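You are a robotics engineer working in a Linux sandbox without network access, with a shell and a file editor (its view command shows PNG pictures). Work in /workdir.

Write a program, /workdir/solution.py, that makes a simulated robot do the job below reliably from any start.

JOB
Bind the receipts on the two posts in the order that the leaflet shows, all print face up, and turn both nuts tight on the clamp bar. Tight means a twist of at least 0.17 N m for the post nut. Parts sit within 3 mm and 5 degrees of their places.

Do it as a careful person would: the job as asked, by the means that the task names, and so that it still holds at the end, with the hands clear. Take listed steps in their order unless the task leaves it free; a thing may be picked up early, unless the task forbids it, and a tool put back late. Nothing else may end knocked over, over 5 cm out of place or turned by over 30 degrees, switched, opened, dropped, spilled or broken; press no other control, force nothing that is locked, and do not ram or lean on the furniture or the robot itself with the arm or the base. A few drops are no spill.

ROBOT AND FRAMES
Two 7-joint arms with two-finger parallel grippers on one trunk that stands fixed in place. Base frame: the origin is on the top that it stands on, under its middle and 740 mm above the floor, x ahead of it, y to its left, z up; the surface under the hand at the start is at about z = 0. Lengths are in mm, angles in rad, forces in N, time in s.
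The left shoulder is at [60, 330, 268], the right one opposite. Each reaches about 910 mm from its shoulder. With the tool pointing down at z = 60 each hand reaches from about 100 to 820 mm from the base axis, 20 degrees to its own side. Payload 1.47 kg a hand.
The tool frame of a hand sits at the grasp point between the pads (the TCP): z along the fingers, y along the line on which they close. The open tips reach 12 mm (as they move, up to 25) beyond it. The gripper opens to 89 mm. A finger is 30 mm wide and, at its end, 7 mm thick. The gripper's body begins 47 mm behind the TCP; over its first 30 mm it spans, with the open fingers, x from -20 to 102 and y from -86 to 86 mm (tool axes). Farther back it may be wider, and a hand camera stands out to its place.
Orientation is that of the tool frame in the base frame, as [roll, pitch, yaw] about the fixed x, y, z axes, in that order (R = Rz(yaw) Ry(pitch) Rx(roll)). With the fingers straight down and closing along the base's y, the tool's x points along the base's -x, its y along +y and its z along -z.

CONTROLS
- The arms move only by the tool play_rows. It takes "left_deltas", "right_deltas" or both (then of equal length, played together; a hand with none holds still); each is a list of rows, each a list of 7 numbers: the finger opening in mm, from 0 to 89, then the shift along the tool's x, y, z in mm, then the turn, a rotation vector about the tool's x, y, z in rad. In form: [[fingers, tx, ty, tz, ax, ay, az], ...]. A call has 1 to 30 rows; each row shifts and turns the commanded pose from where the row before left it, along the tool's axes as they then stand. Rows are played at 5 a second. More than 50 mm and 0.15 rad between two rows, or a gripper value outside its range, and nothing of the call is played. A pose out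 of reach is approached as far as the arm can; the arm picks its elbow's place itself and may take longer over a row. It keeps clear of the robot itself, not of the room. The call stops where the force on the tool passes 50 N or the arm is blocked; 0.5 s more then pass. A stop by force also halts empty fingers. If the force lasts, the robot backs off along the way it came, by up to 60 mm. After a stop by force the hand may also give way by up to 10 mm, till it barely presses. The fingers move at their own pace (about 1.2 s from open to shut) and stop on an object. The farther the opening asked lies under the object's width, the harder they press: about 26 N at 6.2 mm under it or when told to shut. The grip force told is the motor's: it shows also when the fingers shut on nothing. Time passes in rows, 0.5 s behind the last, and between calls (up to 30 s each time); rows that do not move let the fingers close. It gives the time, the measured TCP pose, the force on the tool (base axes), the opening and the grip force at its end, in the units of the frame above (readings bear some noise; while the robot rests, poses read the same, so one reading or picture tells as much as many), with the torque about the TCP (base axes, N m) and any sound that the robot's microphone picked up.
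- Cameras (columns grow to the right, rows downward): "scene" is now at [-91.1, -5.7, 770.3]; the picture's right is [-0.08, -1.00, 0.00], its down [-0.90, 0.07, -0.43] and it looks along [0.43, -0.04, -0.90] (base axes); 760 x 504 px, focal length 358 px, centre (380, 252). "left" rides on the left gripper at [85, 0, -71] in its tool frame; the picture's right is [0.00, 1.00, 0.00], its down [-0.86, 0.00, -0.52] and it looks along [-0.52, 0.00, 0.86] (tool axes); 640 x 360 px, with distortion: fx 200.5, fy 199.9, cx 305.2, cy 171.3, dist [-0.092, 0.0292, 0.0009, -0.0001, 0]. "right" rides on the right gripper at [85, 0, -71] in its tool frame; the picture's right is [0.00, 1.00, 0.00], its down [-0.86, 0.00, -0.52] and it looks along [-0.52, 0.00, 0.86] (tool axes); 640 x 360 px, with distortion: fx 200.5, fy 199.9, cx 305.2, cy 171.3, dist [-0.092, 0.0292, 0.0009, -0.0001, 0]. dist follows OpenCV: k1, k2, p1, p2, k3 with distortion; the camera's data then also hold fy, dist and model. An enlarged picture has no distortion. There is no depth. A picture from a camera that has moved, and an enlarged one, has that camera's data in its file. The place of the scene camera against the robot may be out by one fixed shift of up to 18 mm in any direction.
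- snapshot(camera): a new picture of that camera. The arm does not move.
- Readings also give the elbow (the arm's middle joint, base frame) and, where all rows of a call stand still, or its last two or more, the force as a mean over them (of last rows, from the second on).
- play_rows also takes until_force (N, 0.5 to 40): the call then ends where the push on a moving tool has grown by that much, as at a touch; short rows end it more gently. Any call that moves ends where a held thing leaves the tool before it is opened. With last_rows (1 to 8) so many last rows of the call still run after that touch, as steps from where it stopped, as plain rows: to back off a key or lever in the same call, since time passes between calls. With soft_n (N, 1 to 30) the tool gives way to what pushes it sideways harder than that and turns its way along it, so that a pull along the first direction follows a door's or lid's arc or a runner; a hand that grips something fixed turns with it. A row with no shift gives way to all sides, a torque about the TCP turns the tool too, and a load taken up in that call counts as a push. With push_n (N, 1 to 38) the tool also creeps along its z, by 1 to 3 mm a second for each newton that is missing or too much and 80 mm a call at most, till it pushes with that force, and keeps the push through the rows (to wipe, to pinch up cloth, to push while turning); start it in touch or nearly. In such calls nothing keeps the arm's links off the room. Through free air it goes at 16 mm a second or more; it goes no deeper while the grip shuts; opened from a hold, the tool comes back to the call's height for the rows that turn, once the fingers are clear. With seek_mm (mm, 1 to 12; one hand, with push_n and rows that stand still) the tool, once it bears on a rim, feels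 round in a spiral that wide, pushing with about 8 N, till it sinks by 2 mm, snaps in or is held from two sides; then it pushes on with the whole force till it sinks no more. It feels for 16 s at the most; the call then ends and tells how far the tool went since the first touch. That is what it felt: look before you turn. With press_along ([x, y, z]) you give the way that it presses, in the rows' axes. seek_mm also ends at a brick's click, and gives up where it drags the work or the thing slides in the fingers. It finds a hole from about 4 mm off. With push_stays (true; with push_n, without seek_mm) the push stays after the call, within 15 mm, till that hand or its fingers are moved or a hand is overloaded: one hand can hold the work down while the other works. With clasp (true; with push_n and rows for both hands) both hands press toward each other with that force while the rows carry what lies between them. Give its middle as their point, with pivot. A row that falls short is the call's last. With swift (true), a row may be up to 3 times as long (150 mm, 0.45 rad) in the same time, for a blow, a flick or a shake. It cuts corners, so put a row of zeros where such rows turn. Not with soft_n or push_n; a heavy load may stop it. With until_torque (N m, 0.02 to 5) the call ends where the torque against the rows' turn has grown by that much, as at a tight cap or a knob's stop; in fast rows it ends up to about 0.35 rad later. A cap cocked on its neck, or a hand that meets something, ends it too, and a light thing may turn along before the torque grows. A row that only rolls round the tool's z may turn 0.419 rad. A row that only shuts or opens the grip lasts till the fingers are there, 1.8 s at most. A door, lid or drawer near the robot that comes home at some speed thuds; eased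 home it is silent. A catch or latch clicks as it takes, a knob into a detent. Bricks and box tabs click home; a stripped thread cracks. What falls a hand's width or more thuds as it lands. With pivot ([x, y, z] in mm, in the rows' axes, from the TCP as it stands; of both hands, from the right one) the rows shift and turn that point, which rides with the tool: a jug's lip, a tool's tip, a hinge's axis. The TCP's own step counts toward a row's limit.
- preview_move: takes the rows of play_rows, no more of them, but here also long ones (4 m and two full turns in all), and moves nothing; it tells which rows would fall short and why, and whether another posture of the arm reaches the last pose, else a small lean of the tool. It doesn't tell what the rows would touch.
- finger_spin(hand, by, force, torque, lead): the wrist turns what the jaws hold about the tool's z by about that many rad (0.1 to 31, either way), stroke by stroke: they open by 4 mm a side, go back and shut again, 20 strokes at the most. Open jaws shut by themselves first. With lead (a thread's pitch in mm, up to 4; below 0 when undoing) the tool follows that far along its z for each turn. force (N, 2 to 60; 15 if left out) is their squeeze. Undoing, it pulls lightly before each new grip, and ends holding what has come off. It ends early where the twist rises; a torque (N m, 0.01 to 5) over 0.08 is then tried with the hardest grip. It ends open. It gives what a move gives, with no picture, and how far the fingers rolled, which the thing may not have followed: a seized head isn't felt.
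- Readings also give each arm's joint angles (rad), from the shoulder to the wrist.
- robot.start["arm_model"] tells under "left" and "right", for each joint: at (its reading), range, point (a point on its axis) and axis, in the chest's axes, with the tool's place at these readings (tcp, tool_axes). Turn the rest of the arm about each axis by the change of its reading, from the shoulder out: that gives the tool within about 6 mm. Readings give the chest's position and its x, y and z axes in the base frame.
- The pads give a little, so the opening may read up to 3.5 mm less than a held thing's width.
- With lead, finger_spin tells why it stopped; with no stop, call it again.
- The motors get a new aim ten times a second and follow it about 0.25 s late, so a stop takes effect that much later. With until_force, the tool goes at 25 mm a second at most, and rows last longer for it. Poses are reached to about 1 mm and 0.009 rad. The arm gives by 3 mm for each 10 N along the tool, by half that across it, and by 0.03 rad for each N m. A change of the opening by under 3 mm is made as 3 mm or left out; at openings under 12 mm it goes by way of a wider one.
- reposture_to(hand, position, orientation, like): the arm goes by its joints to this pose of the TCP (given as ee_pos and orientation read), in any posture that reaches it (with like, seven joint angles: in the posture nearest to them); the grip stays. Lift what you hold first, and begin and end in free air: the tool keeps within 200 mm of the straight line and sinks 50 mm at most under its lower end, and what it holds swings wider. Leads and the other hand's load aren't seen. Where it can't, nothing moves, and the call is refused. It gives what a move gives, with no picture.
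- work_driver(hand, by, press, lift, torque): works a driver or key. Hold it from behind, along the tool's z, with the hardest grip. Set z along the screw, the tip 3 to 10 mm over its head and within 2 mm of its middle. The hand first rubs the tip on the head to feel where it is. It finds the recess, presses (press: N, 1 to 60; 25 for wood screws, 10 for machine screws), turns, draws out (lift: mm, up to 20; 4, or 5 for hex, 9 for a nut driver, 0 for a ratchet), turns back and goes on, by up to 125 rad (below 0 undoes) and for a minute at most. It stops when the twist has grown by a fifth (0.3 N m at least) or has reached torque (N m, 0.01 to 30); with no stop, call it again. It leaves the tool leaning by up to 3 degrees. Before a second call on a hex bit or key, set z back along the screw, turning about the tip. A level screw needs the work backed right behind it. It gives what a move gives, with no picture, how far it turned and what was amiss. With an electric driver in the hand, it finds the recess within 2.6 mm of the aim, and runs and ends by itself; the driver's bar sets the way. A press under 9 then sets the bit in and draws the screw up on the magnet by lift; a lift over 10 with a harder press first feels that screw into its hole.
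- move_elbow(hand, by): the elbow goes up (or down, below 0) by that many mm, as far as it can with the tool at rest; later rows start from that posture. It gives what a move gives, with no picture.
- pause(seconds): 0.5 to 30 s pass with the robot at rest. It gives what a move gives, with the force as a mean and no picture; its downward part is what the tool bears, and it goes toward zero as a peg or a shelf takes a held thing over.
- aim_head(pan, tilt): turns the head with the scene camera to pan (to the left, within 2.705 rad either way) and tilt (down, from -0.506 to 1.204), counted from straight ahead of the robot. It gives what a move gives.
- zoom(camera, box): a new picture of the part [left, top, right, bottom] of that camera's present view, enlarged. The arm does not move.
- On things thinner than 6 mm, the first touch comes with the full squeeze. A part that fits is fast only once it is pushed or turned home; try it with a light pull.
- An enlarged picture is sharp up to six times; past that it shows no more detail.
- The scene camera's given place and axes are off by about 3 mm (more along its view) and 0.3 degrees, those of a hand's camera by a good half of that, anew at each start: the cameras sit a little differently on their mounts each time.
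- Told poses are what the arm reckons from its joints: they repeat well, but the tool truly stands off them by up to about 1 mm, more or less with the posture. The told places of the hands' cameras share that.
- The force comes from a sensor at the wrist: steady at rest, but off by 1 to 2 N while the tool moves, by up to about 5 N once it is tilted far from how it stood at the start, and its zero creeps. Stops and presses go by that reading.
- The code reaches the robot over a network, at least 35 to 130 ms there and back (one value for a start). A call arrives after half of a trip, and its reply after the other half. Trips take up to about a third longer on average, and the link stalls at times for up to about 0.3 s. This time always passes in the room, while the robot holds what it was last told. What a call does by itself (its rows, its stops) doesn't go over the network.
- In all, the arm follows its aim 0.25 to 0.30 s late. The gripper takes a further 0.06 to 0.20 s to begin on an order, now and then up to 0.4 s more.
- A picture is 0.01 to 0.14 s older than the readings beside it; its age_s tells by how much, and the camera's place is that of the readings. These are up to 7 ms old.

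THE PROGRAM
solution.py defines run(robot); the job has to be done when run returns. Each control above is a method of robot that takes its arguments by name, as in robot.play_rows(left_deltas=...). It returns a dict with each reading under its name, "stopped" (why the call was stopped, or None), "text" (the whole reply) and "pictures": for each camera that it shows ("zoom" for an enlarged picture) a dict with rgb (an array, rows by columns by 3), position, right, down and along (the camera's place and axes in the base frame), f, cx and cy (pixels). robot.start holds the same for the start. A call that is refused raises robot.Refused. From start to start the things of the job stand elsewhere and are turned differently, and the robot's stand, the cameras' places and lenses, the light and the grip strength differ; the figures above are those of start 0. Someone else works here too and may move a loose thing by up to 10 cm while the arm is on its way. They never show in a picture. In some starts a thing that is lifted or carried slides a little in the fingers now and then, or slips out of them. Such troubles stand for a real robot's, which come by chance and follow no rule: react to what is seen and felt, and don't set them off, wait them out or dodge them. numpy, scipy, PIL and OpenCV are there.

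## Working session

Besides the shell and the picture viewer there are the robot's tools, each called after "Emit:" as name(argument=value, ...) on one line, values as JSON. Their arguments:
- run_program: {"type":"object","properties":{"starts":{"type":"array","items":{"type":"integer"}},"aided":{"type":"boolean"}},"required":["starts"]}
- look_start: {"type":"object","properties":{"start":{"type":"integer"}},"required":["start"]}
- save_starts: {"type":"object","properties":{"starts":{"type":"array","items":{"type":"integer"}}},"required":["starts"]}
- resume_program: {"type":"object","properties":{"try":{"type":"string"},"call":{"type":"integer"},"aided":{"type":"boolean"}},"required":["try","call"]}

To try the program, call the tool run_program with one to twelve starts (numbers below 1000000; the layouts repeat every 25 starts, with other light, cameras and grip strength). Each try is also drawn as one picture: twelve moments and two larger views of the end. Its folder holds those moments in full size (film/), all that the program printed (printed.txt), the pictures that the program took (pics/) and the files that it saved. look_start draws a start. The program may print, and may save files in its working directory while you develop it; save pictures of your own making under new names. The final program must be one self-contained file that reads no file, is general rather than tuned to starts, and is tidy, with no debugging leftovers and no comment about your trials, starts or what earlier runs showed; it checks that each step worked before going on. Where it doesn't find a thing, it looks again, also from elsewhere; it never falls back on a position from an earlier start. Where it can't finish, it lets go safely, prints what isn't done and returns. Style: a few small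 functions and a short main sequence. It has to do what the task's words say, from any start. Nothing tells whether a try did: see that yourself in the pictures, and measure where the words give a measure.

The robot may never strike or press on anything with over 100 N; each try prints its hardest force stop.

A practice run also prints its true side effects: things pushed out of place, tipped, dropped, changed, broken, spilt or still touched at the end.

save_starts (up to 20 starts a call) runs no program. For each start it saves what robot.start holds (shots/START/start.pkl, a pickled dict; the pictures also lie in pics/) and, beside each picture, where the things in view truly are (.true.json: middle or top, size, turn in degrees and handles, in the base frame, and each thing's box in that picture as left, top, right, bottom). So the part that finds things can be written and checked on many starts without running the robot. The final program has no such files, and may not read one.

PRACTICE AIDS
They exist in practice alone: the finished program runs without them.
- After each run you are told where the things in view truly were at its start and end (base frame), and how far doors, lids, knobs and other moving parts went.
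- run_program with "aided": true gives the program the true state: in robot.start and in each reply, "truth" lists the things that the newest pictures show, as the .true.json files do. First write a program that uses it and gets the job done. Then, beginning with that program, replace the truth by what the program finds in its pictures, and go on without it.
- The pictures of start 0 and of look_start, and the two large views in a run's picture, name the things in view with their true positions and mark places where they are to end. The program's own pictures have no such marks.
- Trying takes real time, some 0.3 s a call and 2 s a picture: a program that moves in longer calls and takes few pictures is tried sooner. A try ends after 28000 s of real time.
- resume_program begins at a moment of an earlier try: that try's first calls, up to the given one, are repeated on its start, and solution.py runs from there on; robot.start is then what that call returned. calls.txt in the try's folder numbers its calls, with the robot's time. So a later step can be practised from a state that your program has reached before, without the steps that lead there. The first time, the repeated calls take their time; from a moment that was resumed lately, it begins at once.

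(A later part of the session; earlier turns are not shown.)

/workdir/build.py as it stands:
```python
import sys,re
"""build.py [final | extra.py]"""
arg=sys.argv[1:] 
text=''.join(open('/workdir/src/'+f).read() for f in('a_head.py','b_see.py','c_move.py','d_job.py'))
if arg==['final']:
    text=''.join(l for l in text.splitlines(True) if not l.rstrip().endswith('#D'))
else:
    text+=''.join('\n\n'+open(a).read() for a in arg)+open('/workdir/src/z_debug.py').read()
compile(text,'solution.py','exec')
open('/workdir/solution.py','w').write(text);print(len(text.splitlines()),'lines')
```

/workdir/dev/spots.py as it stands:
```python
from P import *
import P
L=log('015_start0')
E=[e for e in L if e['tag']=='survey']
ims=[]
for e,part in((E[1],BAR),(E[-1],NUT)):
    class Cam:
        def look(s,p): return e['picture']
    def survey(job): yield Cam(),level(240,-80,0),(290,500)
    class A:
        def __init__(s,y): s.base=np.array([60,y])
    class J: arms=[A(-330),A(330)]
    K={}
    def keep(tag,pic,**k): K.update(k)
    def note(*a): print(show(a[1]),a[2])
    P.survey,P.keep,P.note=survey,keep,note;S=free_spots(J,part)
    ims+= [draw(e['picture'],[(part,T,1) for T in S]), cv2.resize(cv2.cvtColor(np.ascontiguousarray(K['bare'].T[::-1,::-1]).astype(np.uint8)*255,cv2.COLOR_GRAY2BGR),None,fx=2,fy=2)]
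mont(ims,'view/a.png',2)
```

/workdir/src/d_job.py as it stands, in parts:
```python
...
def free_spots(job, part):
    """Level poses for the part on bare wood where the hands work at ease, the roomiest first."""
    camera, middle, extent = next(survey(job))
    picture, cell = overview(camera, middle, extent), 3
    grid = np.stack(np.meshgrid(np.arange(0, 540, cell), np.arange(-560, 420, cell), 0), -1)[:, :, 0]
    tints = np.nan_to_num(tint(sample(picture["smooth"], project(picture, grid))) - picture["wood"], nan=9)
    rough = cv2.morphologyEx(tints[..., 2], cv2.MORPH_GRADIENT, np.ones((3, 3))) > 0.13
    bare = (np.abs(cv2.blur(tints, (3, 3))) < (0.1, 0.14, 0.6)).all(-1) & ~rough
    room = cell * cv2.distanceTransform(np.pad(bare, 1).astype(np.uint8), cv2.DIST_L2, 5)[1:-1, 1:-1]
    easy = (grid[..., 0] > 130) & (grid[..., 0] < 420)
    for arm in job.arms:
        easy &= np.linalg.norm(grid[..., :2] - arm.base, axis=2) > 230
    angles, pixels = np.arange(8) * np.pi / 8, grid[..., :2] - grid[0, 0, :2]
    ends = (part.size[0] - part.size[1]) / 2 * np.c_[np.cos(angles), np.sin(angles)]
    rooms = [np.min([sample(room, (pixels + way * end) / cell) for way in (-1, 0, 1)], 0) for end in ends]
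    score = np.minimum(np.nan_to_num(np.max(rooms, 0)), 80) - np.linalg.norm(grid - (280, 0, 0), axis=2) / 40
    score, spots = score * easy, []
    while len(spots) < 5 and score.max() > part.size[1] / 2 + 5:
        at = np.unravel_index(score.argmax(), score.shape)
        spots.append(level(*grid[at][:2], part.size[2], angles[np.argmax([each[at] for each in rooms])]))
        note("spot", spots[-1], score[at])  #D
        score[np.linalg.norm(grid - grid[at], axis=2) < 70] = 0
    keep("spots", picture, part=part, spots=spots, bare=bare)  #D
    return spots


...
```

View /workdir/view/a.png

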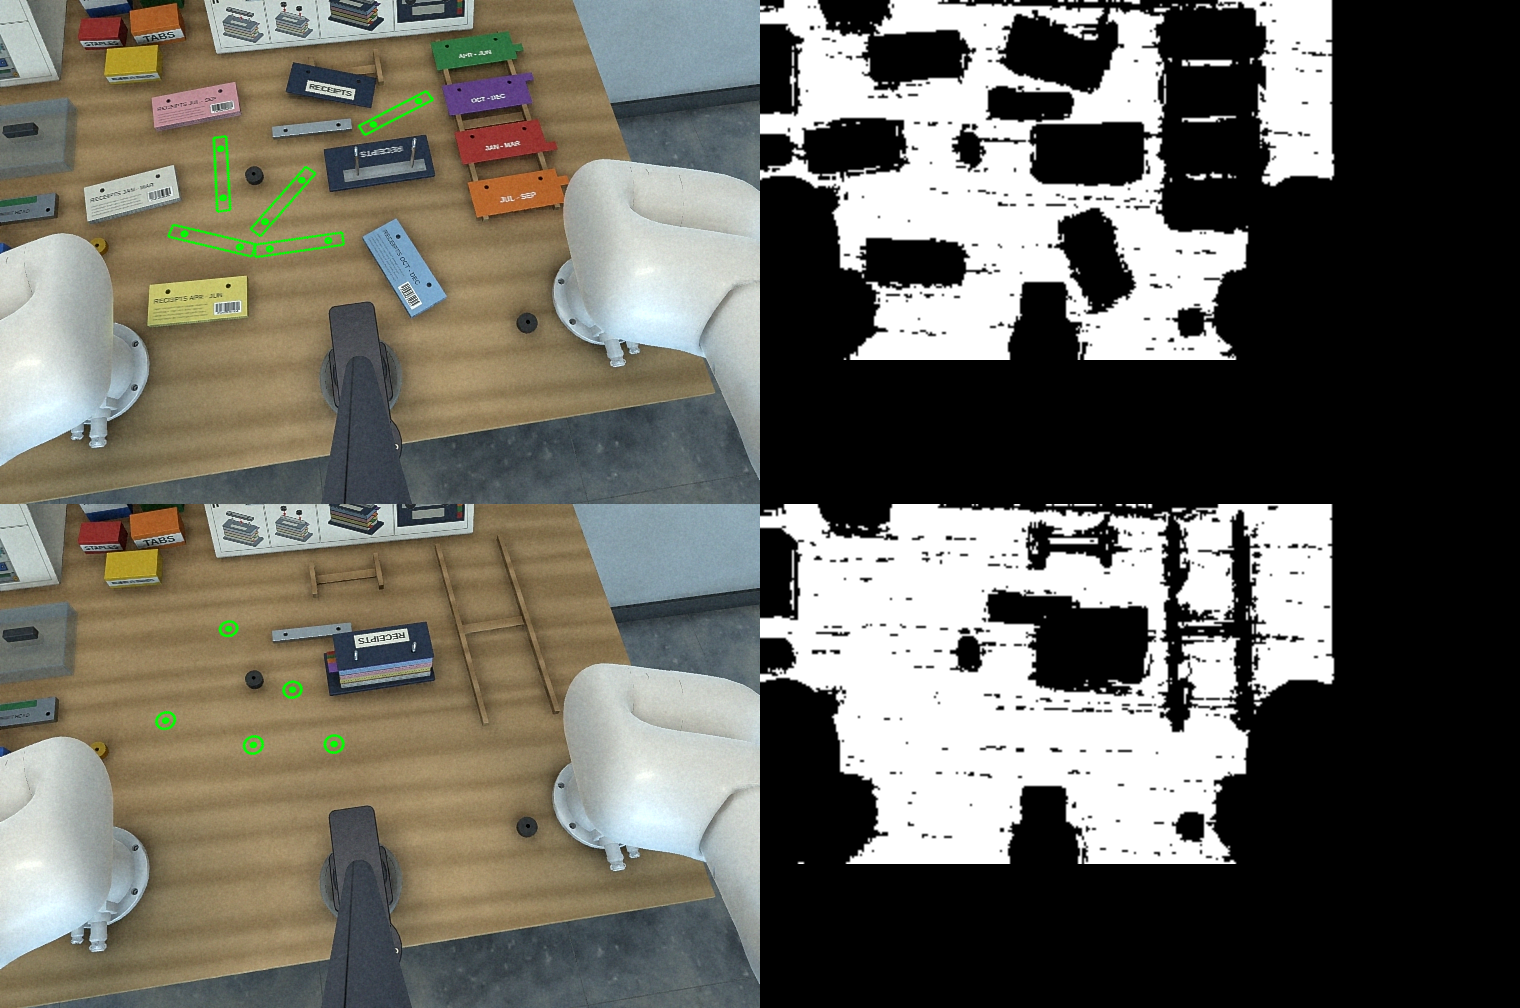

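```bash
cd /workdir && sed -i 's/np.ones((3, 3))) > 0.13/np.ones((3, 3))) > 0.22/' src/d_job.py && python dev/spots.py && python build.py
```

```text
[234.0 112.0 9.0 y67.5 t0.0] 59.926529037404435
[213.0 40.0 9.0 y22.5 t0.0] 49.55414273016631
[240.0 184.0 9.0 y90.0 t0.0] 46.29255908162407
[141.0 61.0 9.0 y157.5 t0.0] 42.986497067906676
[405.0 -386.0 9.0 y0.0 t0.0] 41.400818700540476
[216.0 61.0 16.0 y0.0 t0.0] 77.78965500430363
[189.0 -59.0 16.0 y0.0 t0.0] 77.28868113273263
[219.0 133.0 16.0 y0.0 t0.0] 76.34196090780867
[153.0 94.0 16.0 y0.0 t0.0] 76.04992088686821
[165.0 -125.0 16.0 y0.0 t0.0] 75.75367806213424
1102 lines
```

Emit:
run_program(starts=[0,1,2,4])

```text
start 0: the program crashed; ended at 690 s after 505 calls; force stops 0; side effects: none; picture: runs/024_start0/film.png
truly, at the start (base frame, mm): binder back middle [305.0, -68.0, 44.0], turned 91.0 degrees; receipt wad middle [306.0, 291.0, 6.0], turned -82.0 degrees; tab divider middle [309.0, -259.0, 13.0], turned -88.0 degrees; receipt wad middle [133.0, 201.0, 6.0], turned -93.0 degrees; tab divider middle [479.0, -254.0, 13.0], turned -88.0 degrees; receipt wad middle [443.0, 196.0, 6.0], turned -85.0 degrees; tab divider middle [224.0, -261.0, 13.0], turned -88.0 degrees; receipt wad middle [140.0, -77.0, 6.0], turned -158.0 degrees; tab divider middle [394.0, -256.0, 13.0], turned -88.0 degrees; binder cover middle [449.0, -15.0, 11.0], turned -107.0 degrees; clamp bar middle [377.0, 24.0, 5.0], turned -91.0 degrees; post nut middle [40.0, -223.0, 8.0], turned 110.0 degrees; post nut middle [308.0, 115.0, 8.0], turned 137.0 degrees; divider rest middle [352.0, -250.0, 6.0], turned -88.0 degrees; leaflet middle [632.0, -50.0, 133.0], turned -92.0 degrees; cover rest middle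 [475.0, -40.0, 6.0], turned -90.0 degrees
truly, at the end (base frame, mm): binder back middle [303.0, -79.0, 44.0], turned 86.0 degrees; receipt wad middle [303.0, -86.0, 15.0], turned 86.0 degrees; tab divider middle [303.0, -79.0, 22.0], turned 86.0 degrees; receipt wad middle [303.0, -86.0, 28.0], turned 86.0 degrees; tab divider middle [302.0, -78.0, 35.0], turned 85.0 degrees; receipt wad middle [302.0, -85.0, 42.0], turned 85.0 degrees; tab divider middle [303.0, -78.0, 49.0], turned 86.0 degrees; receipt wad middle [302.0, -85.0, 55.0], turned 87.0 degrees; tab divider middle [303.0, -79.0, 62.0], turned 86.0 degrees; binder cover middle [302.0, -86.0, 64.0], turned 86.0 degrees; clamp bar middle [287.0, -85.0, 70.0], turned -94.0 degrees; post nut middle [40.0, -223.0, 8.0], turned 110.0 degrees; post nut middle [284.0, -124.0, 82.0], turned -67.0 degrees; ribbon cassette middle [230.0, 480.0, 16.0], turned -90.0 degrees; thumb nut middle [230.0, 395.0, 8.0], turned -90.0 degrees; print head middle [305.0, 455.0, 6.0], turned -90.0 degrees
1 t0.0]'] 142
 686 #495 examine nut ['0.38 [-4.1 -40.2 13.6 y0.1 t0.0]', '0.30 [-4.6 -40.1 16.0 y-0.0 t0.0]'] 143
 690 #504 survey nut 144
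end: robot time 690, calls 505, cpu 29
Traceback (most recent call last):
  File "solution.py", line 1099, in run
    plain_run(Spy(robot))
    ~~~~~~~~~^^^^^^^^^^^^
  File "solution.py", line 1035, in run
    insist(job, bind, NUT, job.seat(NUT, post))
    ~~~~~~^^^^^^^^^^^^^^^^^^^^^^^^^^^^^^^^^^^^^
  File "solution.py", line 1018, in insist
    return step(job, *arguments)
  File "solution.py", line 931, in bind
    arm = thread(job, part, seat)
  File "solution.py", line 874, in thread
    arm, hold = pick(job, part, ways_to(job, part, seat))
                ~~~~^^^^^^^^^^^^^^^^^^^^^^^^^^^^^^^^^^^^^
  File "solution.py", line 719, in pick
    for place in sightings(job, part, height):
                 ~~~~~~~~~^^^^^^^^^^^^^^^^^^^
  File "solution.py", line 589, in sightings
    seen += [place for place in [examine(camera, part, patch)] if place is not None]
                                 ~~~~~~~^^^^^^^^^^^^^^^^^^^^^
  File "solution.py", line 578, in examine
    found = detect(picture, part, place, (extent, extent), [*blocks, *camera.blocks()])
  File "solution.py", line 307, in detect
    place, quality = fit(picture, part, patch @ level(0, 0, 0, turn), slack, blocks)
                     ~~~^^^^^^^^^^^^^^^^^^^^^^^^^^^^^^^^^^^^^^^^^^^^^^^^^^^^^^^^^^^^
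  File "solution.py", line 259, in fit
    edges, outward, offsets, clarity, span = edge_offsets(picture, part, place, reach, blocks)
                                             ~~~~~~~~~~~~^^^^^^^^^^^^^^^^^^^^^^^^^^^^^^^^^^^^^
  File "solution.py", line 235, in edge_offsets
    colours = np.mean([sample(picture["smooth"], across + shift * along[:, None]) for shift in (-1, 0, 1)], 0)
                       ~~~~~~^^^^^^^^^^^^^^^^^^^^^^^^^^^^^^^^^^^^^^^^^^^^^^^^^^^^
  File "solution.py", line 108, in sample
    return cv2.remap(image, pixels.astype(np.float32), None, cv2.INTER_LINEAR, borderValue=(np.nan,) * 3)
           ~~~~~~~~~^^^^^^^^^^^^^^^^^^^^^^^^^^^^^^^^^^^^^^^^^^^^^^^^^^^^^^^^^^^^^^^^^^^^^^^^^^^^^^^^^^^^^
cv2.error: OpenCV(4.12.0) /io/opencv/modules/imgproc/src/imgwarp.cpp:1703: error: (-215:Assertion failed) !_map1.empty() in function 'remap'

start 1: the program crashed; ended at 28 s after 21 calls; force stops 0; side effects: none; picture: runs/024_start1/film.png
truly, at the start (base frame, mm): binder back middle [351.0, -122.0, 44.0], turned -85.0 degrees; receipt wad middle [388.0, 88.0, 6.0], turned -100.0 degrees; tab divider middle [279.0, -296.0, 13.0], turned -94.0 degrees; receipt wad middle [159.0, 152.0, 6.0], turned -178.0 degrees; tab divider middle [449.0, -306.0, 13.0], turned -94.0 degrees; receipt wad middle [484.0, 111.0, 6.0], turned -87.0 degrees; tab divider middle [194.0, -290.0, 13.0], turned -94.0 degrees; receipt wad middle [295.0, 155.0, 6.0], turned -100.0 degrees; tab divider middle [364.0, -301.0, 13.0], turned -94.0 degrees; binder cover middle [370.0, 40.0, 14.0], turned -19.0 degrees; clamp bar middle [221.0, -28.0, 5.0], turned -37.0 degrees; post nut middle [198.0, 71.0, 8.0], turned 76.0 degrees; post nut middle [258.0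, -115.0, 8.0], turned -63.0 degrees; cover rest middle [475.0, -90.0, 6.0], turned -90.0 degrees; leaflet middle [627.0, -107.0, 133.0], turned -90.0 degrees; divider rest middle [322.0, -291.0, 6.0], turned -94.0 degrees
truly, at the end (base frame, mm): binder back middle [351.0, -122.0, 44.0], turned -85.0 degrees; receipt wad middle [388.0, 88.0, 6.0], turned -100.0 degrees; tab divider middle [279.0, -296.0, 13.0], turned -94.0 degrees; receipt wad middle [159.0, 152.0, 6.0], turned -178.0 degrees; tab divider middle [449.0, -306.0, 13.0], turned -94.0 degrees; receipt wad middle [484.0, 111.0, 6.0], turned -87.0 degrees; tab divider middle [194.0, -290.0, 13.0], turned -94.0 degrees; receipt wad middle [295.0, 155.0, 6.0], turned -100.0 degrees; tab divider middle [364.0, -301.0, 13.0], turned -94.0 degrees; binder cover middle [370.0, 40.0, 14.0], turned -19.0 degrees; clamp bar middle [221.0, -28.0, 5.0], turned -37.0 degrees; post nut middle [198.0, 71.0, 8.0], turned 76.0 degrees; post nut middle [258.0, -115.0, 8.0], turned -63.0 degrees; ribbon cassette middle [230.0, 430.0, 16.0], turned -90.0 degrees; printer body middle [330.0, 570.0, 34.0], turned -90.0 degrees; print head middle [305.0, 405.0, 6.0], turned -90.0 degrees
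se left [0 0 0]
  20 #16 examine white wad ['0.50 [388.1 88.2 12.8 y-99.7 t0.0]', '0.50 [388.1 88.2 12.9 y-99.6 t0.2]'] 6
  28 #20 survey white wad 7
end: robot time 28, calls 21, cpu 2
Traceback (most recent call last):
  File "solution.py", line 1099, in run
    plain_run(Spy(robot))
    ~~~~~~~~~^^^^^^^^^^^^
  File "solution.py", line 1033, in run
    insist(job, bind, part, job.seat(part))
    ~~~~~~^^^^^^^^^^^^^^^^^^^^^^^^^^^^^^^^^
  File "solution.py", line 1018, in insist
    return step(job, *arguments)
  File "solution.py", line 931, in bind
    arm = thread(job, part, seat)
  File "solution.py", line 874, in thread
    arm, hold = pick(job, part, ways_to(job, part, seat))
                ~~~~^^^^^^^^^^^^^^^^^^^^^^^^^^^^^^^^^^^^^
  File "solution.py", line 719, in pick
    for place in sightings(job, part, height):
                 ~~~~~~~~~^^^^^^^^^^^^^^^^^^^
  File "solution.py", line 589, in sightings
    seen += [place for place in [examine(camera, part, patch)] if place is not None]
                                 ~~~~~~~^^^^^^^^^^^^^^^^^^^^^
  File "solution.py", line 578, in examine
    found = detect(picture, part, place, (extent, extent), [*blocks, *camera.blocks()])
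  File "solution.py", line 307, in detect
    place, quality = fit(picture, part, patch @ level(0, 0, 0, turn), slack, blocks)
                     ~~~^^^^^^^^^^^^^^^^^^^^^^^^^^^^^^^^^^^^^^^^^^^^^^^^^^^^^^^^^^^^
  File "solution.py", line 259, in fit
    edges, outward, offsets, clarity, span = edge_offsets(picture, part, place, reach, blocks)
                                             ~~~~~~~~~~~~^^^^^^^^^^^^^^^^^^^^^^^^^^^^^^^^^^^^^
  File "solution.py", line 235, in edge_offsets
    colours = np.mean([sample(picture["smooth"], across + shift * along[:, None]) for shift in (-1, 0, 1)], 0)
                       ~~~~~~^^^^^^^^^^^^^^^^^^^^^^^^^^^^^^^^^^^^^^^^^^^^^^^^^^^^
  File "solution.py", line 108, in sample
    return cv2.remap(image, pixels.astype(np.float32), None, cv2.INTER_LINEAR, borderValue=(np.nan,) * 3)
           ~~~~~~~~~^^^^^^^^^^^^^^^^^^^^^^^^^^^^^^^^^^^^^^^^^^^^^^^^^^^^^^^^^^^^^^^^^^^^^^^^^^^^^^^^^^^^^
cv2.error: OpenCV(4.12.0) /io/opencv/modules/imgproc/src/imgwarp.cpp:1703: error: (-215:Assertion failed) !_map1.empty() in function 'remap'

start 2: the program ran to its end; ended at 773 s after 535 calls; force stops 0; side effects: none; picture: runs/024_start2/film.png
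truly, at the start (base frame, mm): binder back middle [305.0, -153.0, 44.0], turned -82.0 degrees; receipt wad middle [364.0, 18.0, 6.0], turned -95.0 degrees; tab divider middle [273.0, -384.0, 13.0], turned -93.0 degrees; receipt wad middle [117.0, 149.0, 6.0], turned -175.0 degrees; tab divider middle [442.0, -393.0, 13.0], turned -93.0 degrees; receipt wad middle [458.0, 101.0, 6.0], turned -86.0 degrees; tab divider middle [188.0, -380.0, 13.0], turned -93.0 degrees; receipt wad middle [279.0, 28.0, 6.0], turned -98.0 degrees; tab divider middle [358.0, -388.0, 13.0], turned -93.0 degrees; binder cover middle [303.0, 16.0, 14.0], turned -82.0 degrees; clamp bar middle [93.0, -146.0, 5.0], turned -149.0 degrees; post nut middle [214.0, -111.0, 8.0], turned -170.0 degrees; post nut middle [171.0, 21.0, 8.0], turned -59.0 degrees; divider rest middle [316.0, -379.0, 6.0], turned -93.0 degrees; thumb nut middle [230.0, 235.0, 8.0], turned -90.0 degrees; cover rest middle [475.0, -140.0, 6.0], turned -90.0 degrees
truly, at the end (base frame, mm): binder back middle [310.0, -150.0, 44.0], turned -80.0 degrees; receipt wad middle [309.0, -144.0, 15.0], turned -80.0 degrees; tab divider middle [310.0, -150.0, 22.0], turned -81.0 degrees; receipt wad middle [309.0, -143.0, 29.0], turned -81.0 degrees; tab divider middle [310.0, -151.0, 35.0], turned -81.0 degrees; receipt wad middle [309.0, -144.0, 42.0], turned -79.0 degrees; tab divider middle [310.0, -150.0, 49.0], turned -80.0 degrees; receipt wad middle [276.0, 29.0, 6.0], turned -97.0 degrees; tab divider middle [358.0, -388.0, 13.0], turned -93.0 degrees; binder cover middle [314.0, 18.0, 10.0], turned -97.0 degrees; clamp bar middle [93.0, -146.0, 5.0], turned -149.0 degrees; post nut middle [214.0, -111.0, 8.0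], turned -170.0 degrees; post nut middle [171.0, 21.0, 8.0], turned -59.0 degrees; printer body middle [330.0, 520.0, 34.0], turned -90.0 degrees; ribbon cassette middle [230.0, 380.0, 16.0], turned -90.0 degrees; platen roller middle [239.0, 690.0, 19.0], turned -90.0 degrees
64.80 F [0.9, -0.4, 0.7] stopped in row 2 (right hand): the force on the tool changed by as much as was asked; the  []
 680 #467 take blue wad [273.0 8.9 23.7 y82.6 t0.0] short 9.26 width 64.80
 682 #471 choose right [ 0 20  0]
 684 #473 examine blue wad ['0.34 [274.9 25.9 9.8 y82.4 t1.3]', '0.30 [274.6 25.6 8.3 y82.5 t0.0]'] 142
 689 #475 survey blue wad 143
 692 #477 survey blue wad 144
 692 #478 examine blue wad ['0.39 [268.9 31.7 12.6 y79.5 t5.8]', '0.32 [266.3 32.4 9.4 y80.0 t0.0]'] 145
 692 #479 examine blue wad ['0.54 [270.9 33.3 6.0 y82.3 t1.0]', '0.44 [271.6 33.2 6.6 y82.7 t0.0]'] 146
 692 #480 examine blue wad ['0.52 [271.5 33.0 6.7 y82.5 t0.8]', '0.49 [271.8 33.1 6.9 y82.8 t0.0]'] 147
 692 #481 examine blue wad ['0.47 [270.8 33.2 5.9 y82.2 t1.2]', '0.41 [271.6 33.1 6.7 y82.7 t0.0]'] 148
 701 #485 survey blue wad 149
 701 #486 examine blue wad ['0.62 [272.0 26.7 4.6 y82.3 t0.0]', '0.54 [273.6 26.8 6.4 y81.7 t2.1]'] 150
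 706 #490 choose right [ 0 20  0]
 711 #492 examine blue wad ['0.35 [275.4 25.9 10.2 y82.4 t1.3]', '0.32 [275.1 25.6 8.4 y82.6 t0.0]'] 151
 719 #496 survey blue wad 152
Setback: the blue wad is not to be seen
 724 #500 survey orange divider 153
 724 #501 examine orange divider ['0.97 [312.4 -148.5 44.6 y-80.3 t1.8]', '0.91 [313.8 -148.8 42.3 y-80.2 t0.1]'] 154
 724 #502 survey blue wad 155
 724 #503 examine blue wad ['0.72 [279.1 23.8 6.0 y82.7 t0.0]', '0.57 [277.9 24.1 6.6 y82.9 t13.8]'] 156
 724 #505 choose right [ 0 20  0]
 730 #507 examine blue wad ['0.39 [275.2 25.9 9.5 y82.5 t0.7]', '0.36 [275.0 25.8 8.6 y82.6 t0.0]'] 157
 734 #509 survey blue wad 158
 738 #511 survey blue wad 159
 738 #512 examine blue wad ['0.44 [268.8 32.2 12.4 y79.6 t5.9]', '0.32 [311.8 60.0 6.8 y165.8 t9.3]'] 160
 738 #513 examine blue wad ['0.58 [272.9 30.1 10.3 y81.5 t3.1]', '0.50 [271.4 33.4 6.3 y82.8 t0.0]'] 161
 738 #515 choose right [ 0 20  0]
 742 #517 examine blue wad ['0.47 [275.1 25.8 10.1 y82.5 t1.7]', '0.43 [274.7 25.3 8.0 y82.6 t0.0]'] 162
 751 #521 survey blue wad 163
 751 #522 examine blue wad ['0.62 [272.1 27.1 4.6 y82.3 t0.0]', '0.53 [273.5 27.1 6.2 y81.7 t2.0]'] 164
 756 #526 choose right [ 0 20  0]
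 761 #528 examine blue wad ['0.48 [275.5 25.7 9.7 y82.5 t1.3]', '0.41 [275.3 25.4 8.1 y82.6 t0.0]'] 165
 768 #532 survey blue wad 166
Setback: the blue wad is not to be seen
Not done: the blue wad is not to be seen. Still to do: blue wad, purple divider, cover, clamp bar, nut, nut, the last tightening.
end: robot time 773, calls 535, cpu 41

start 4: the program ran to its end; ended at 1167 s after 1030 calls; force stops 0; side effects: none; picture: runs/024_start4/film.png
truly, at the start (base frame, mm): binder back middle [307.0, -63.0, 44.0], turned -93.0 degrees; receipt wad middle [141.0, 9.0, 6.0], turned 94.0 degrees; tab divider middle [253.0, -237.0, 13.0], turned -87.0 degrees; receipt wad middle [196.0, 177.0, 6.0], turned -56.0 degrees; tab divider middle [423.0, -229.0, 13.0], turned -87.0 degrees; receipt wad middle [478.0, 101.0, 6.0], turned -87.0 degrees; tab divider middle [168.0, -241.0, 13.0], turned -87.0 degrees; receipt wad middle [311.0, 140.0, 6.0], turned -82.0 degrees; tab divider middle [338.0, -233.0, 13.0], turned -87.0 degrees; binder cover middle [403.0, 182.0, 9.0], turned 35.0 degrees; clamp bar middle [417.0, 98.0, 5.0], turned -89.0 degrees; post nut middle [208.0, -100.0, 8.0], turned 20.0 degrees; post nut middle [397.0, -82.0, 8.0], turned -35.0 degrees; divider rest middle [296.0, -228.0, 6.0], turned -87.0 degrees; leaflet middle [629.0, -40.0, 133.0], turned -90.0 degrees; cover rest middle [475.0, -40.0, 6.0], turned -90.0 degrees
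truly, at the end (base frame, mm): binder back middle [309.0, -63.0, 44.0], turned -94.0 degrees; receipt wad middle [309.0, -57.0, 15.0], turned -94.0 degrees; tab divider middle [309.0, -64.0, 22.0], turned -94.0 degrees; receipt wad middle [309.0, -57.0, 29.0], turned -94.0 degrees; tab divider middle [309.0, -64.0, 35.0], turned -94.0 degrees; receipt wad middle [309.0, -58.0, 42.0], turned -93.0 degrees; tab divider middle [309.0, -65.0, 49.0], turned -94.0 degrees; receipt wad middle [310.0, -58.0, 56.0], turned -94.0 degrees; tab divider middle [308.0, -65.0, 62.0], turned -94.0 degrees; binder cover middle [310.0, -58.0, 65.0], turned -94.0 degrees; clamp bar middle [325.0, -57.0, 71.0], turned -94.0 degrees; post nut middle [197.0, -25.0, 8.0], turned 21.0 degrees; post nut middle [327.0, -18.0, 87.0], turned -159.0 degrees; ribbon cassette middle [230.0, 480.0, 16.0], turned -90.0 degrees; thumb nut middle [230.0, 395.0, 8.0], turned -90.0 degrees; print head middle [305.0, 455.0, 6.0], turned -90.0 degrees
ool went since the first touch: [-1.8, 1.3, 0.0]']
1088 #957 lower: left 20.77
1090 #965 resync [1.0 0.2 2.8 y-1.1 t0.2]
1090 #966 in hand 0.74 [0.6 0.1 0.9 y-0.1 t0.3] 265
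1090 #967 examine cover ['0.84 [309.2 -57.9 65.6 y-93.4 t0.1]', '0.51 [309.0 -58.0 66.9 y85.0 t3.8]'] 266
1090 #968 posts 0.50 [310.4 -63.3 7.6 y-93.1 t0.0] 267
1093 #970 in hand 0.73 [-0.3 -0.1 0.6 y-0.0 t0.1] 268
1094 #971 above, off by [0.72 2.37 5.33]
1095 #972   ! right [328.1 -16.8 124.8 y42.1 t0.4] w 23.20 F [-0.4, -0.2, -0.7] stopped in row 2 (right hand): the force on the tool changed by as much as was asked; the  []
1095 #972 lower: left 22.43
1112 #973   ! right [327.4 -18.1 124.6 y40.9 t0.9] w 23.20 F [1.1, -1.5, 6.1]  ['the right tool went since the first touch: [-1.1, -1.0, 0.0]']
1112 #973 lower: left 22.23
1116 #981 resync [-2.3 -1.3 2.5 y-1.1 t0.9]
1116 #982 in hand 0.80 [0.3 0.1 1.9 y-0.1 t0.5] 269
1116 #983 examine cover ['0.97 [309.4 -57.0 68.3 y-92.9 t2.2]', '0.88 [310.0 -57.6 66.4 y-93.5 t0.0]'] 270
1116 #984 posts 0.51 [309.6 -63.3 9.0 y-93.5 t0.0] 271
1118 #986 in hand 0.80 [0.3 0.1 0.3 y-0.0 t0.1] 272
1119 #987 above, off by [1.06 0.93 4.36]
1120 #988   ! right [327.9 -18.7 124.5 y86.5 t0.8] w 23.20 F [-0.1, 0.3, -1.0] stopped in row 2 (right hand): the force on the tool changed by as much as was asked; the  []
1120 #988 lower: left 21.56
1138 #989   ! right [326.9 -16.5 124.3 y85.7 t1.0] w 23.20 F [-1.7, -0.8, 4.8]  ['the right tool went since the first touch: [-1.0, 2.1, 0.0]']
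1138 #989 lower: left 21.36
1141 #997 resync [0.6 0.3 3.6 y-0.6 t0.2]
1141 #998 in hand 0.78 [0.5 0.0 2.1 y-0.1 t0.6] 273
1141 #999 examine cover ['0.31 [312.0 -56.4 71.9 y85.3 t6.1]', '0.16 [309.8 -57.8 65.9 y-93.4 t0.7]'] 274
1141 #1000 posts 0.29 [308.9 -63.4 9.1 y-93.6 t0.0] 275
1143 #1002 examine cover ['0.90 [308.6 -58.9 63.5 y-93.5 t0.0]', '0.88 [309.8 -58.0 66.3 y-93.3 t2.1]'] 276
1147 #1010 in hand 0.96 [0.4 -0.0 2.1 y-0.1 t0.8] 277
1147 #1011 examine cover ['0.51 [309.1 -58.8 65.3 y-93.5 t0.2]', '0.37 [310.2 -21.8 59.5 y87.3 t4.9]'] 278
1147 #1012 posts 0.50 [308.2 -64.0 8.7 y-93.5 t0.1] 279
1150 #1020 in hand 0.85 [0.5 -0.0 2.1 y-0.1 t0.7] 280
1150 #1021 examine cover ['0.94 [309.5 -58.0 66.2 y-93.5 t0.1]', '0.82 [308.1 -58.0 60.2 y86.3 t2.0]'] 281
1150 #1022 posts 0.50 [308.5 -63.6 9.8 y-93.6 t0.0] 282
Setback: the nut does not go onto the posts
Not done: the nut does not go onto the posts. Still to do: nut, nut, the last tightening.
end: robot time 1166, calls 1030, cpu 60
```

```bash
cd /workdir && cut -c1-200 runs/024_start0/printed.txt | sed -n '1,24p' && echo ... && grep -n "clamp bar" runs/024_start0/printed.txt | head -1 && cut -c1-220 runs/024_start0/printed.txt | awk '/survey clamp bar/{f=1} f' | head -90
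```

```text
   1 #3 calibrate right 0.99 [ 84.2    2.42 -70.03] 0
   1 #4 calibrate left 0.98 [ 82.14   0.72 -67.18] 1
  15 #9 survey binder back 2
  15 #10 examine binder back ['0.70 [317.8 -75.6 -3.0 y90.7 t0.2]', '0.44 [317.0 -75.7 -1.5 y91.3 t1.0]'] 3
  15 #11 survey white wad 4
  15 #12 examine white wad ['0.99 [322.3 284.1 -4.8 y-81.9 t0.1]', '0.99 [322.0 283.9 -4.2 y-81.9 t0.6]'] 5
  15 #14 choose left [0 0 0]
  20 #16 examine white wad ['1.00 [306.5 290.3 12.4 y-82.0 t0.1]', '0.62 [306.3 291.9 11.7 y-81.9 t2.0]'] 6
  28 #19 take white wad [306.5 290.3 24.4 y-82.0 t0.1] short 0.46 width 54.80
  36 #25 in hand 0.97 [-0.3 -0.1 0.0 y-0.1 t0.1] 7
  36 #26 examine binder back ['0.94 [304.3 -68.4 9.8 y90.7 t0.0]', '0.58 [304.9 -32.9 7.4 y90.5 t1.5]'] 8
  36 #27 posts 0.97 [305.1 -68.4 9.9 y90.7 t0.0] 9
  38 #29 in hand 0.98 [0.1 0.2 0.2 y-0.1 t0.2] 10
  40 #30 above, off by [-0.4  -0.3  -0.62]
  42 #31   ! left [305.2 -74.8 93.6 y90.9 t0.1] w 54.80 F [-0.2, 0.1, 0.2] stopped in row 8 (left hand): the force on the tool changed by as much as was asked; the c []
  42 #31 lower: left 59.88
  51 #32   ! left [304.4 -75.9 32.8 y90.3 t1.1] w 54.80 F [0.0, 0.0, -0.7] stopped in row 3 (left hand): it sank and bears again, or is held from two sides; the comm ['the left tool went since the fir
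  51 #32 lower: left -0.92
  55 #36 examine white wad ['1.00 [304.5 -75.4 22.2 y90.2 t0.1]', '0.99 [304.5 -76.2 22.0 y90.2 t1.0]'] 11
  55 #37 examine white wad ['1.00 [304.4 -75.6 22.1 y90.2 t0.1]', '1.00 [304.4 -76.6 21.9 y90.2 t1.2]'] 12
  55 #38 posts 0.75 [304.0 -68.8 9.2 y90.6 t0.0] 13
  55 #38 on posts white wad [-0.8 -0.3 0.8 y-0.4 t0.1]
  62 #41 survey red divider 14
  62 #42 examine red divider ['0.81 [323.8 -261.1 -1.3 y-88.5 t0.2]', '0.78 [322.7 -260.4 0.7 y-88.4 t0.8]'] 15
...
197: 480 #345 survey clamp bar 116
 480 #345 survey clamp bar 116
 480 #346 examine clamp bar ['0.99 [387.2 15.5 2.1 y86.1 t3.9]', '0.92 [388.5 15.2 0.1 y88.5 t0.0]'] 117
 480 #348 choose left [  3.14 -20.     0.  ]
 485 #350 examine clamp bar ['0.84 [376.7 23.0 8.0 y88.4 t0.0]', '0.84 [376.8 22.9 8.3 y88.4 t0.3]'] 118
 493 #353 take clamp bar [377.3 43.0 26.1 y-91.6 t0.0] short 0.81 width 18.00
 498 #361 in hand 0.78 [0.5 0.2 0.9 y0.1 t0.6] 119
 498 #362 examine cover ['0.90 [297.9 -82.8 67.0 y90.9 t0.0]', '0.37 [291.7 -48.0 58.5 y91.2 t2.8]'] 120
 498 #363 posts 0.93 [297.9 -76.9 9.2 y91.1 t0.0] 121
 500 #365 in hand 0.78 [-0.6 0.0 0.6 y0.0 t0.3] 122
 502 #366 above, off by [-0.1   0.26 -0.04]
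 504 #367 lower: left 0.26
 504 #367 lower: left 0.26
 508 #371 examine cover ['0.88 [297.5 -85.3 68.8 y90.9 t0.0]', '0.82 [297.5 -85.2 70.1 y91.0 t4.2]'] 123
 508 #372 examine clamp bar ['0.99 [282.4 -83.5 76.2 y91.1 t0.8]', '0.97 [282.5 -83.5 75.8 y91.1 t0.0]'] 124
 508 #373 posts 0.84 [298.4 -77.2 8.6 y91.0 t0.0] 125
 508 #373 on posts clamp bar [-0.0 0.5 1.2 y0.1 t0.0]
 514 #376 survey nut 126
 514 #377 examine nut ['0.85 [50.5 -227.8 13.3 y0.1 t0.0]', '0.85 [50.0 -227.0 16.0 y0.4 t0.0]'] 127
 514 #378 examine nut ['0.96 [314.9 104.8 16.0 y0.5 t0.0]', '0.91 [317.1 105.5 11.9 y0.2 t0.0]'] 128
 514 #379 examine nut ['0.33 [31.8 -41.5 16.6 y-0.0 t0.0]', '0.32 [31.9 -41.5 16.0 y-0.1 t0.0]'] 129
 514 #380 examine nut ['0.32 [95.3 11.4 16.0 y-0.1 t0.0]', '0.32 [95.3 11.4 15.8 y0.0 t0.0]'] 130
 514 #389 choose left [5.5 0.  0. ]
 519 #391 examine nut ['0.90 [308.8 113.2 17.9 y0.4 t0.0]', '0.78 [308.2 113.9 16.0 y-0.3 t0.0]'] 131
 526 #394 take nut [308.8 113.2 32.1 y-44.6 t0.0] short 0.38 width 24.80
 531 #404 in hand 0.83 [-0.3 -0.1 -0.9 y0.1 t0.2] 132
 531 #405 examine cover ['0.90 [299.0 -82.3 69.3 y91.0 t0.0]', '0.90 [298.8 -82.6 69.0 y90.8 t0.8]'] 133
 531 #406 posts 0.81 [298.1 -77.7 10.0 y91.1 t0.1] 134
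 533 #408 in hand 0.76 [0.1 0.1 -0.1 y0.0 t0.1] 135
 534 #409 above, off by [-0.09 -0.1  -0.38]
 536 #410 lower: left 5.12
 536 #410 lower: left 5.12
 540 #412   turn [283.2 -122.8 111.6 y132.9 t0.2] w 24.80 twist 0.00 q7 -2.46 turned 2.96 5
 552 #417   turn [283.6 -123.6 104.6 y137.5 t0.3] w 24.80 twist 0.00 q7 -2.40 turned 7.29 5
 564 #422   turn [283.6 -124.0 104.9 y137.7 t0.2] w 24.80 twist 0.01 q7 -2.40 turned 11.71 5
 576 #427   turn [283.0 -124.0 105.8 y137.6 t0.0] w 24.80 twist 0.04 q7 -2.41 turned 16.13 5
 588 #432   turn [285.7 -124.8 105.1 y138.0 t0.2] w 24.80 twist 0.00 q7 -2.41 turned 20.55 5
 601 #437   turn [285.2 -125.2 105.7 y138.1 t0.6] w 24.80 twist -0.02 q7 -2.41 turned 24.97 5
 613 #442   turn [282.9 -124.9 104.2 y137.7 t0.0] w 23.20 twist 0.00 q7 -2.41 turned 29.39 5
 628 #447   turn [284.2 -119.7 104.9 y138.3 t0.7] w 23.20 twist 0.03 q7 -2.41 turned 33.80 5
 637 #452   ! left [284.4 -124.1 107.7 y19.2 t0.2] w 23.20 F [0.1, -1.9, 0.0] stopped in row 3 (left hand): the torque grew by the amount asked; the commanded pose is n []
 637 #452   turn [284.4 -124.1 107.7 y19.2 t0.2] w 23.20 twist -0.02 q7 1.52 turned 34.29 0
 638 #453   turn [284.3 -123.4 107.4 y8.0 t0.2] w 23.20 twist 0.05 q7 1.34 turned 34.48 1
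 639 #454   turn [284.1 -122.9 107.4 y-3.4 t0.2] w 23.20 twist 0.07 q7 1.15 turned 34.67 0
 640 #455   turn [284.1 -122.3 107.4 y-15.0 t0.2] w 23.20 twist 0.07 q7 0.95 turned 34.87 0
 642 #456   turn [284.3 -121.5 107.5 y-26.5 t0.5] w 23.20 twist 0.07 q7 0.76 turned 35.06 0
 643 #457   turn [284.7 -121.0 107.5 y-37.7 t0.4] w 23.20 twist 0.08 q7 0.57 turned 35.25 0
 644 #458   turn [285.3 -120.7 107.2 y-49.2 t0.4] w 23.20 twist 0.09 q7 0.38 turned 35.44 0
 645 #459   turn [285.8 -120.5 107.2 y-60.8 t0.5] w 23.20 twist 0.09 q7 0.18 turned 35.63 0
 647 #460   turn [287.0 -120.9 107.1 y-71.8 t0.4] w 23.20 twist 0.09 q7 0.01 turned 35.81 0
 648 #461   turn [287.6 -120.8 106.9 y-83.3 t0.2] w 23.20 twist 0.08 q7 -0.19 turned 36.01 0
 649 #462   turn [288.4 -121.2 107.0 y-94.7 t0.4] w 23.20 twist 0.11 q7 -0.37 turned 36.19 0
 650 #463   turn [289.1 -121.3 107.0 y-106.4 t0.1] w 23.20 twist 0.11 q7 -0.57 turned 36.39 0
 652 #464   turn [289.6 -121.8 107.0 y-117.8 t0.3] w 23.20 twist 0.08 q7 -0.75 turned 36.57 0
 653 #465   turn [289.9 -122.4 106.8 y-129.3 t0.2] w 23.20 twist 0.10 q7 -0.94 turned 36.76 0
 654 #466   turn [289.7 -122.9 106.9 y-140.7 t0.3] w 23.20 twist 0.10 q7 -1.12 turned 36.94 0
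 655 #467   turn [289.7 -123.2 106.9 y-152.1 t0.2] w 23.20 twist 0.10 q7 -1.31 turned 37.13 0
 656 #468   turn [287.7 -124.3 106.4 y-163.7 t0.1] w 23.20 twist 0.10 q7 -1.50 turned 37.31 0
 658 #469   turn [287.5 -125.2 106.2 y-175.2 t0.4] w 23.20 twist 0.11 q7 -1.68 turned 37.49 0
 659 #470   turn [287.7 -125.5 105.9 y173.4 t0.4] w 23.20 twist 0.10 q7 -1.86 turned 37.67 0
 660 #471   turn [286.8 -125.9 106.3 y161.9 t0.6] w 23.20 twist 0.12 q7 -2.04 turned 37.85 0
 661 #472   turn [286.6 -126.6 106.4 y150.3 t0.4] w 23.20 twist 0.13 q7 -2.22 turned 38.04 0
 662 #473   turn [286.2 -126.9 106.4 y138.9 t0.6] w 23.20 twist 0.11 q7 -2.40 turned 38.22 0
 671 #478   turn [283.7 -124.5 107.4 y37.3 t0.3] w 23.20 twist 0.12 q7 1.83 turned 38.41 0
 672 #479   turn [283.8 -124.6 107.3 y25.9 t0.3] w 23.20 twist 0.13 q7 1.64 turned 38.60 0
 674 #480   turn [283.8 -124.6 107.4 y14.4 t0.2] w 23.20 twist 0.13 q7 1.45 turned 38.79 0
 675 #481   turn [283.8 -124.8 107.3 y2.9 t0.1] w 23.20 twist 0.12 q7 1.26 turned 38.98 0
 676 #482   turn [284.5 -124.9 106.8 y-8.3 t0.4] w 24.40 twist 0.30 q7 1.07 turned 39.17 0
 680 #486 examine cover ['0.98 [301.7 -87.3 66.3 y85.6 t0.1]', '0.96 [301.6 -87.4 66.1 y85.5 t0.4]'] 136
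 680 #487 examine nut ['0.94 [283.5 -125.5 91.7 y85.6 t0.0]', '0.93 [283.0 -125.4 91.1 y85.0 t0.0]'] 137
 680 #488 posts 0.85 [301.7 -80.7 9.8 y85.6 t0.0] 138
 680 #488 on posts nut [-0.1 -0.3 -0.8 y-0.6 t0.0]
 686 #491 survey nut 139
 686 #492 examine nut ['0.84 [50.0 -227.0 16.0 y0.6 t0.0]', '0.84 [50.6 -227.9 12.6 y0.2 t0.0]'] 140
 686 #493 examine nut ['0.33 [331.8 -141.2 16.0 y-0.0 t0.0]', '0.33 [331.4 -141.1 16.8 y-0.1 t0.0]'] 141
 686 #494 examine nut ['0.32 [-5.0 -40.0 15.3 y0.0 t0.0]', '0.32 [-5.0 -39.9 16.0 y0.1 t0.0]'] 142
 686 #495 examine nut ['0.38 [-4.1 -40.2 13.6 y0.1 t0.0]', '0.30 [-4.6 -40.1 16.0 y-0.0 t0.0]'] 143
 690 #504 survey nut 144
end: robot time 690, calls 505, cpu 29
Traceback (most recent call last):
  File "solution.py", line 1099, in run
    plain_run(Spy(robot))
    ~~~~~~~~~^^^^^^^^^^^^
  File "solution.py", line 1035, in run
    insist(job, bind, NUT, job.seat(NUT, post))
    ~~~~~~^^^^^^^^^^^^^^^^^^^^^^^^^^^^^^^^^^^^^
  File "solution.py", line 1018, in insist
```

```bash
cd /workdir && ls -la --time-style=full-iso runs/024_start*/printed.txt runs/024_start*/film.png; cut -c1-200 runs/024_start1/printed.txt | head -14; echo; cut -c1-220 runs/024_start2/printed.txt | awk '/survey blue wad/{f=1} f' | head -50
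```

```text
-rw-r--r-- 1 agent agent 1536701 1970-01-01 00:00:00.000000000 +0000 runs/024_start0/film.png
-rw-r--r-- 1 agent agent   23389 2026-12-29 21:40:05.264435686 +0000 runs/024_start0/printed.txt
-rw-r--r-- 1 agent agent 1438143 1970-01-01 00:00:00.000000000 +0000 runs/024_start1/film.png
-rw-r--r-- 1 agent agent    2893 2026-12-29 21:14:09.804370079 +0000 runs/024_start1/printed.txt
-rw-r--r-- 1 agent agent 1568702 1970-01-01 00:00:00.000000000 +0000 runs/024_start2/film.png
-rw-r--r-- 1 agent agent   21525 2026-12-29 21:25:02.380397603 +0000 runs/024_start2/printed.txt
-rw-r--r-- 1 agent agent 1570488 1970-01-01 00:00:00.000000000 +0000 runs/024_start4/film.png
-rw-r--r-- 1 agent agent   59069 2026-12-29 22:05:24.048499745 +0000 runs/024_start4/printed.txt
   1 #3 calibrate right 1.00 [ 86.91  -0.17 -72.45] 0
   1 #4 calibrate left 1.00 [ 84.38  -1.06 -72.98] 1
  14 #9 survey binder back 2
  14 #10 examine binder back ['0.65 [352.0 -125.5 1.3 y-84.5 t0.1]', '0.42 [353.1 -125.6 -0.0 y-84.8 t1.4]'] 3
  14 #11 survey white wad 4
  14 #12 examine white wad ['0.50 [389.8 84.9 1.6 y-99.5 t0.0]', '0.35 [383.3 82.2 12.3 y-98.6 t3.1]'] 5
  14 #14 choose left [0 0 0]
  20 #16 examine white wad ['0.50 [388.1 88.2 12.8 y-99.7 t0.0]', '0.50 [388.1 88.2 12.9 y-99.6 t0.2]'] 6
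  28 #20 survey white wad 7
end: robot time 28, calls 21, cpu 2
Traceback (most recent call last):

 420 #288 survey blue wad 77
 420 #289 examine blue wad ['0.69 [281.9 23.6 6.0 y82.9 t0.0]', '0.69 [281.7 23.6 6.5 y82.7 t0.6]'] 78
 420 #291 choose right [0 0 0]
 425 #293 examine blue wad ['0.47 [278.7 27.2 14.6 y82.1 t4.0]', '0.41 [278.0 27.2 10.6 y82.7 t0.0]'] 79
 429 #295 survey blue wad 80
 432 #297 survey blue wad 81
 432 #298 examine blue wad ['0.57 [276.0 31.9 9.4 y82.9 t0.0]', '0.54 [277.0 29.9 11.5 y82.3 t1.3]'] 82
 432 #300 choose right [0 0 0]
 436 #302 examine blue wad ['0.54 [279.0 27.6 16.9 y82.1 t5.4]', '0.39 [278.0 27.0 9.7 y82.7 t0.0]'] 83
 445 #306 survey blue wad 84
 445 #307 examine blue wad ['0.60 [268.8 27.3 1.0 y83.9 t10.9]', '0.38 [280.4 28.0 14.0 y82.5 t0.0]'] 85
 450 #311 choose right [0 0 0]
 454 #313 examine blue wad ['0.43 [278.2 27.2 13.3 y82.5 t3.2]', '0.29 [277.9 27.2 10.1 y82.7 t0.0]'] 86
 462 #317 survey blue wad 87
Setback: the blue wad is not to be seen
 467 #321 survey orange divider 88
 467 #322 examine orange divider ['0.99 [311.9 -148.4 45.7 y-80.3 t2.0]', '0.92 [313.1 -148.7 43.3 y-79.9 t0.1]'] 89
 467 #323 survey blue wad 90
 467 #324 examine blue wad ['0.69 [282.0 23.6 5.8 y82.9 t0.4]', '0.66 [281.9 23.6 6.0 y82.9 t0.0]'] 91
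 467 #326 choose right [0 0 0]
 474 #328 examine blue wad ['0.47 [278.5 28.0 10.8 y82.8 t0.0]', '0.40 [278.7 27.9 11.5 y82.7 t1.0]'] 92
 478 #330 survey blue wad 93
 482 #332 survey blue wad 94
 482 #333 examine blue wad ['0.45 [275.8 31.4 9.3 y82.9 t0.0]', '0.41 [275.1 32.7 7.8 y83.3 t1.1]'] 95
 482 #334 examine blue wad ['0.51 [268.3 34.2 4.8 y81.6 t11.9]', '0.23 [312.9 60.0 9.9 y167.4 t8.5]'] 96
 482 #335 examine blue wad ['0.49 [275.5 31.5 9.1 y82.9 t0.0]', '0.45 [274.8 32.6 7.4 y83.1 t0.8]'] 97
 482 #336 examine blue wad ['0.62 [276.4 30.7 10.4 y82.9 t0.0]', '0.47 [275.5 32.6 8.4 y83.5 t1.3]'] 98
 482 #338 choose right [0 0 0]
 487 #340 examine blue wad ['0.45 [279.4 27.6 18.9 y82.8 t0.0]', '0.28 [279.2 27.2 17.1 y82.0 t5.9]'] 99
 496 #344 survey blue wad 100
 496 #345 examine blue wad ['0.63 [277.0 26.6 7.1 y81.4 t5.1]', '0.51 [280.2 29.6 13.9 y82.5 t0.0]'] 101
 501 #349 choose right [0 0 0]
 506 #351 examine blue wad ['0.40 [278.1 27.4 10.4 y82.7 t0.0]', '0.36 [279.2 27.5 17.3 y81.9 t6.2]'] 102
 514 #355 survey blue wad 103
Setback: the blue wad is not to be seen
 519 #359 survey orange divider 104
 519 #360 examine orange divider ['0.98 [312.1 -148.4 45.2 y-80.3 t1.9]', '0.88 [311.4 -148.2 46.6 y99.8 t2.1]'] 105
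 519 #361 survey blue wad 106
 519 #362 examine blue wad ['0.67 [281.9 23.6 6.1 y82.9 t0.0]', '0.67 [281.6 23.6 6.6 y82.8 t0.4]'] 107
 519 #364 choose right [0 0 0]
 526 #366 examine blue wad ['0.42 [278.5 27.5 12.3 y82.6 t1.6]', '0.34 [278.2 27.6 11.0 y82.7 t0.0]'] 108
 530 #368 survey blue wad 109
 534 #370 survey blue wad 110
 534 #371 examine blue wad ['0.46 [274.6 33.2 7.3 y83.2 t1.0]', '0.43 [275.4 31.9 9.0 y82.9 t0.0]'] 111
 534 #372 examine blue wad ['0.49 [275.4 31.7 9.2 y82.9 t0.0]', '0.47 [268.3 34.4 5.4 y81.8 t12.1]'] 112
 534 #373 examine blue wad ['0.50 [276.0 31.4 9.9 y82.9 t0.0]', '0.46 [267.4 33.4 3.6 y79.2 t12.1]'] 113
 534 #374 examine blue wad ['0.50 [275.3 31.8 9.0 y82.9 t0.0]', '0.45 [276.6 29.6 11.6 y82.3 t1.3]'] 114
 544 #378 survey blue wad 115
 544 #379 examine blue wad ['0.66 [277.1 26.4 7.1 y81.4 t5.2]', '0.48 [280.3 29.4 13.8 y82.5 t0.0]'] 116
 548 #383 choose right [0 0 0]
```

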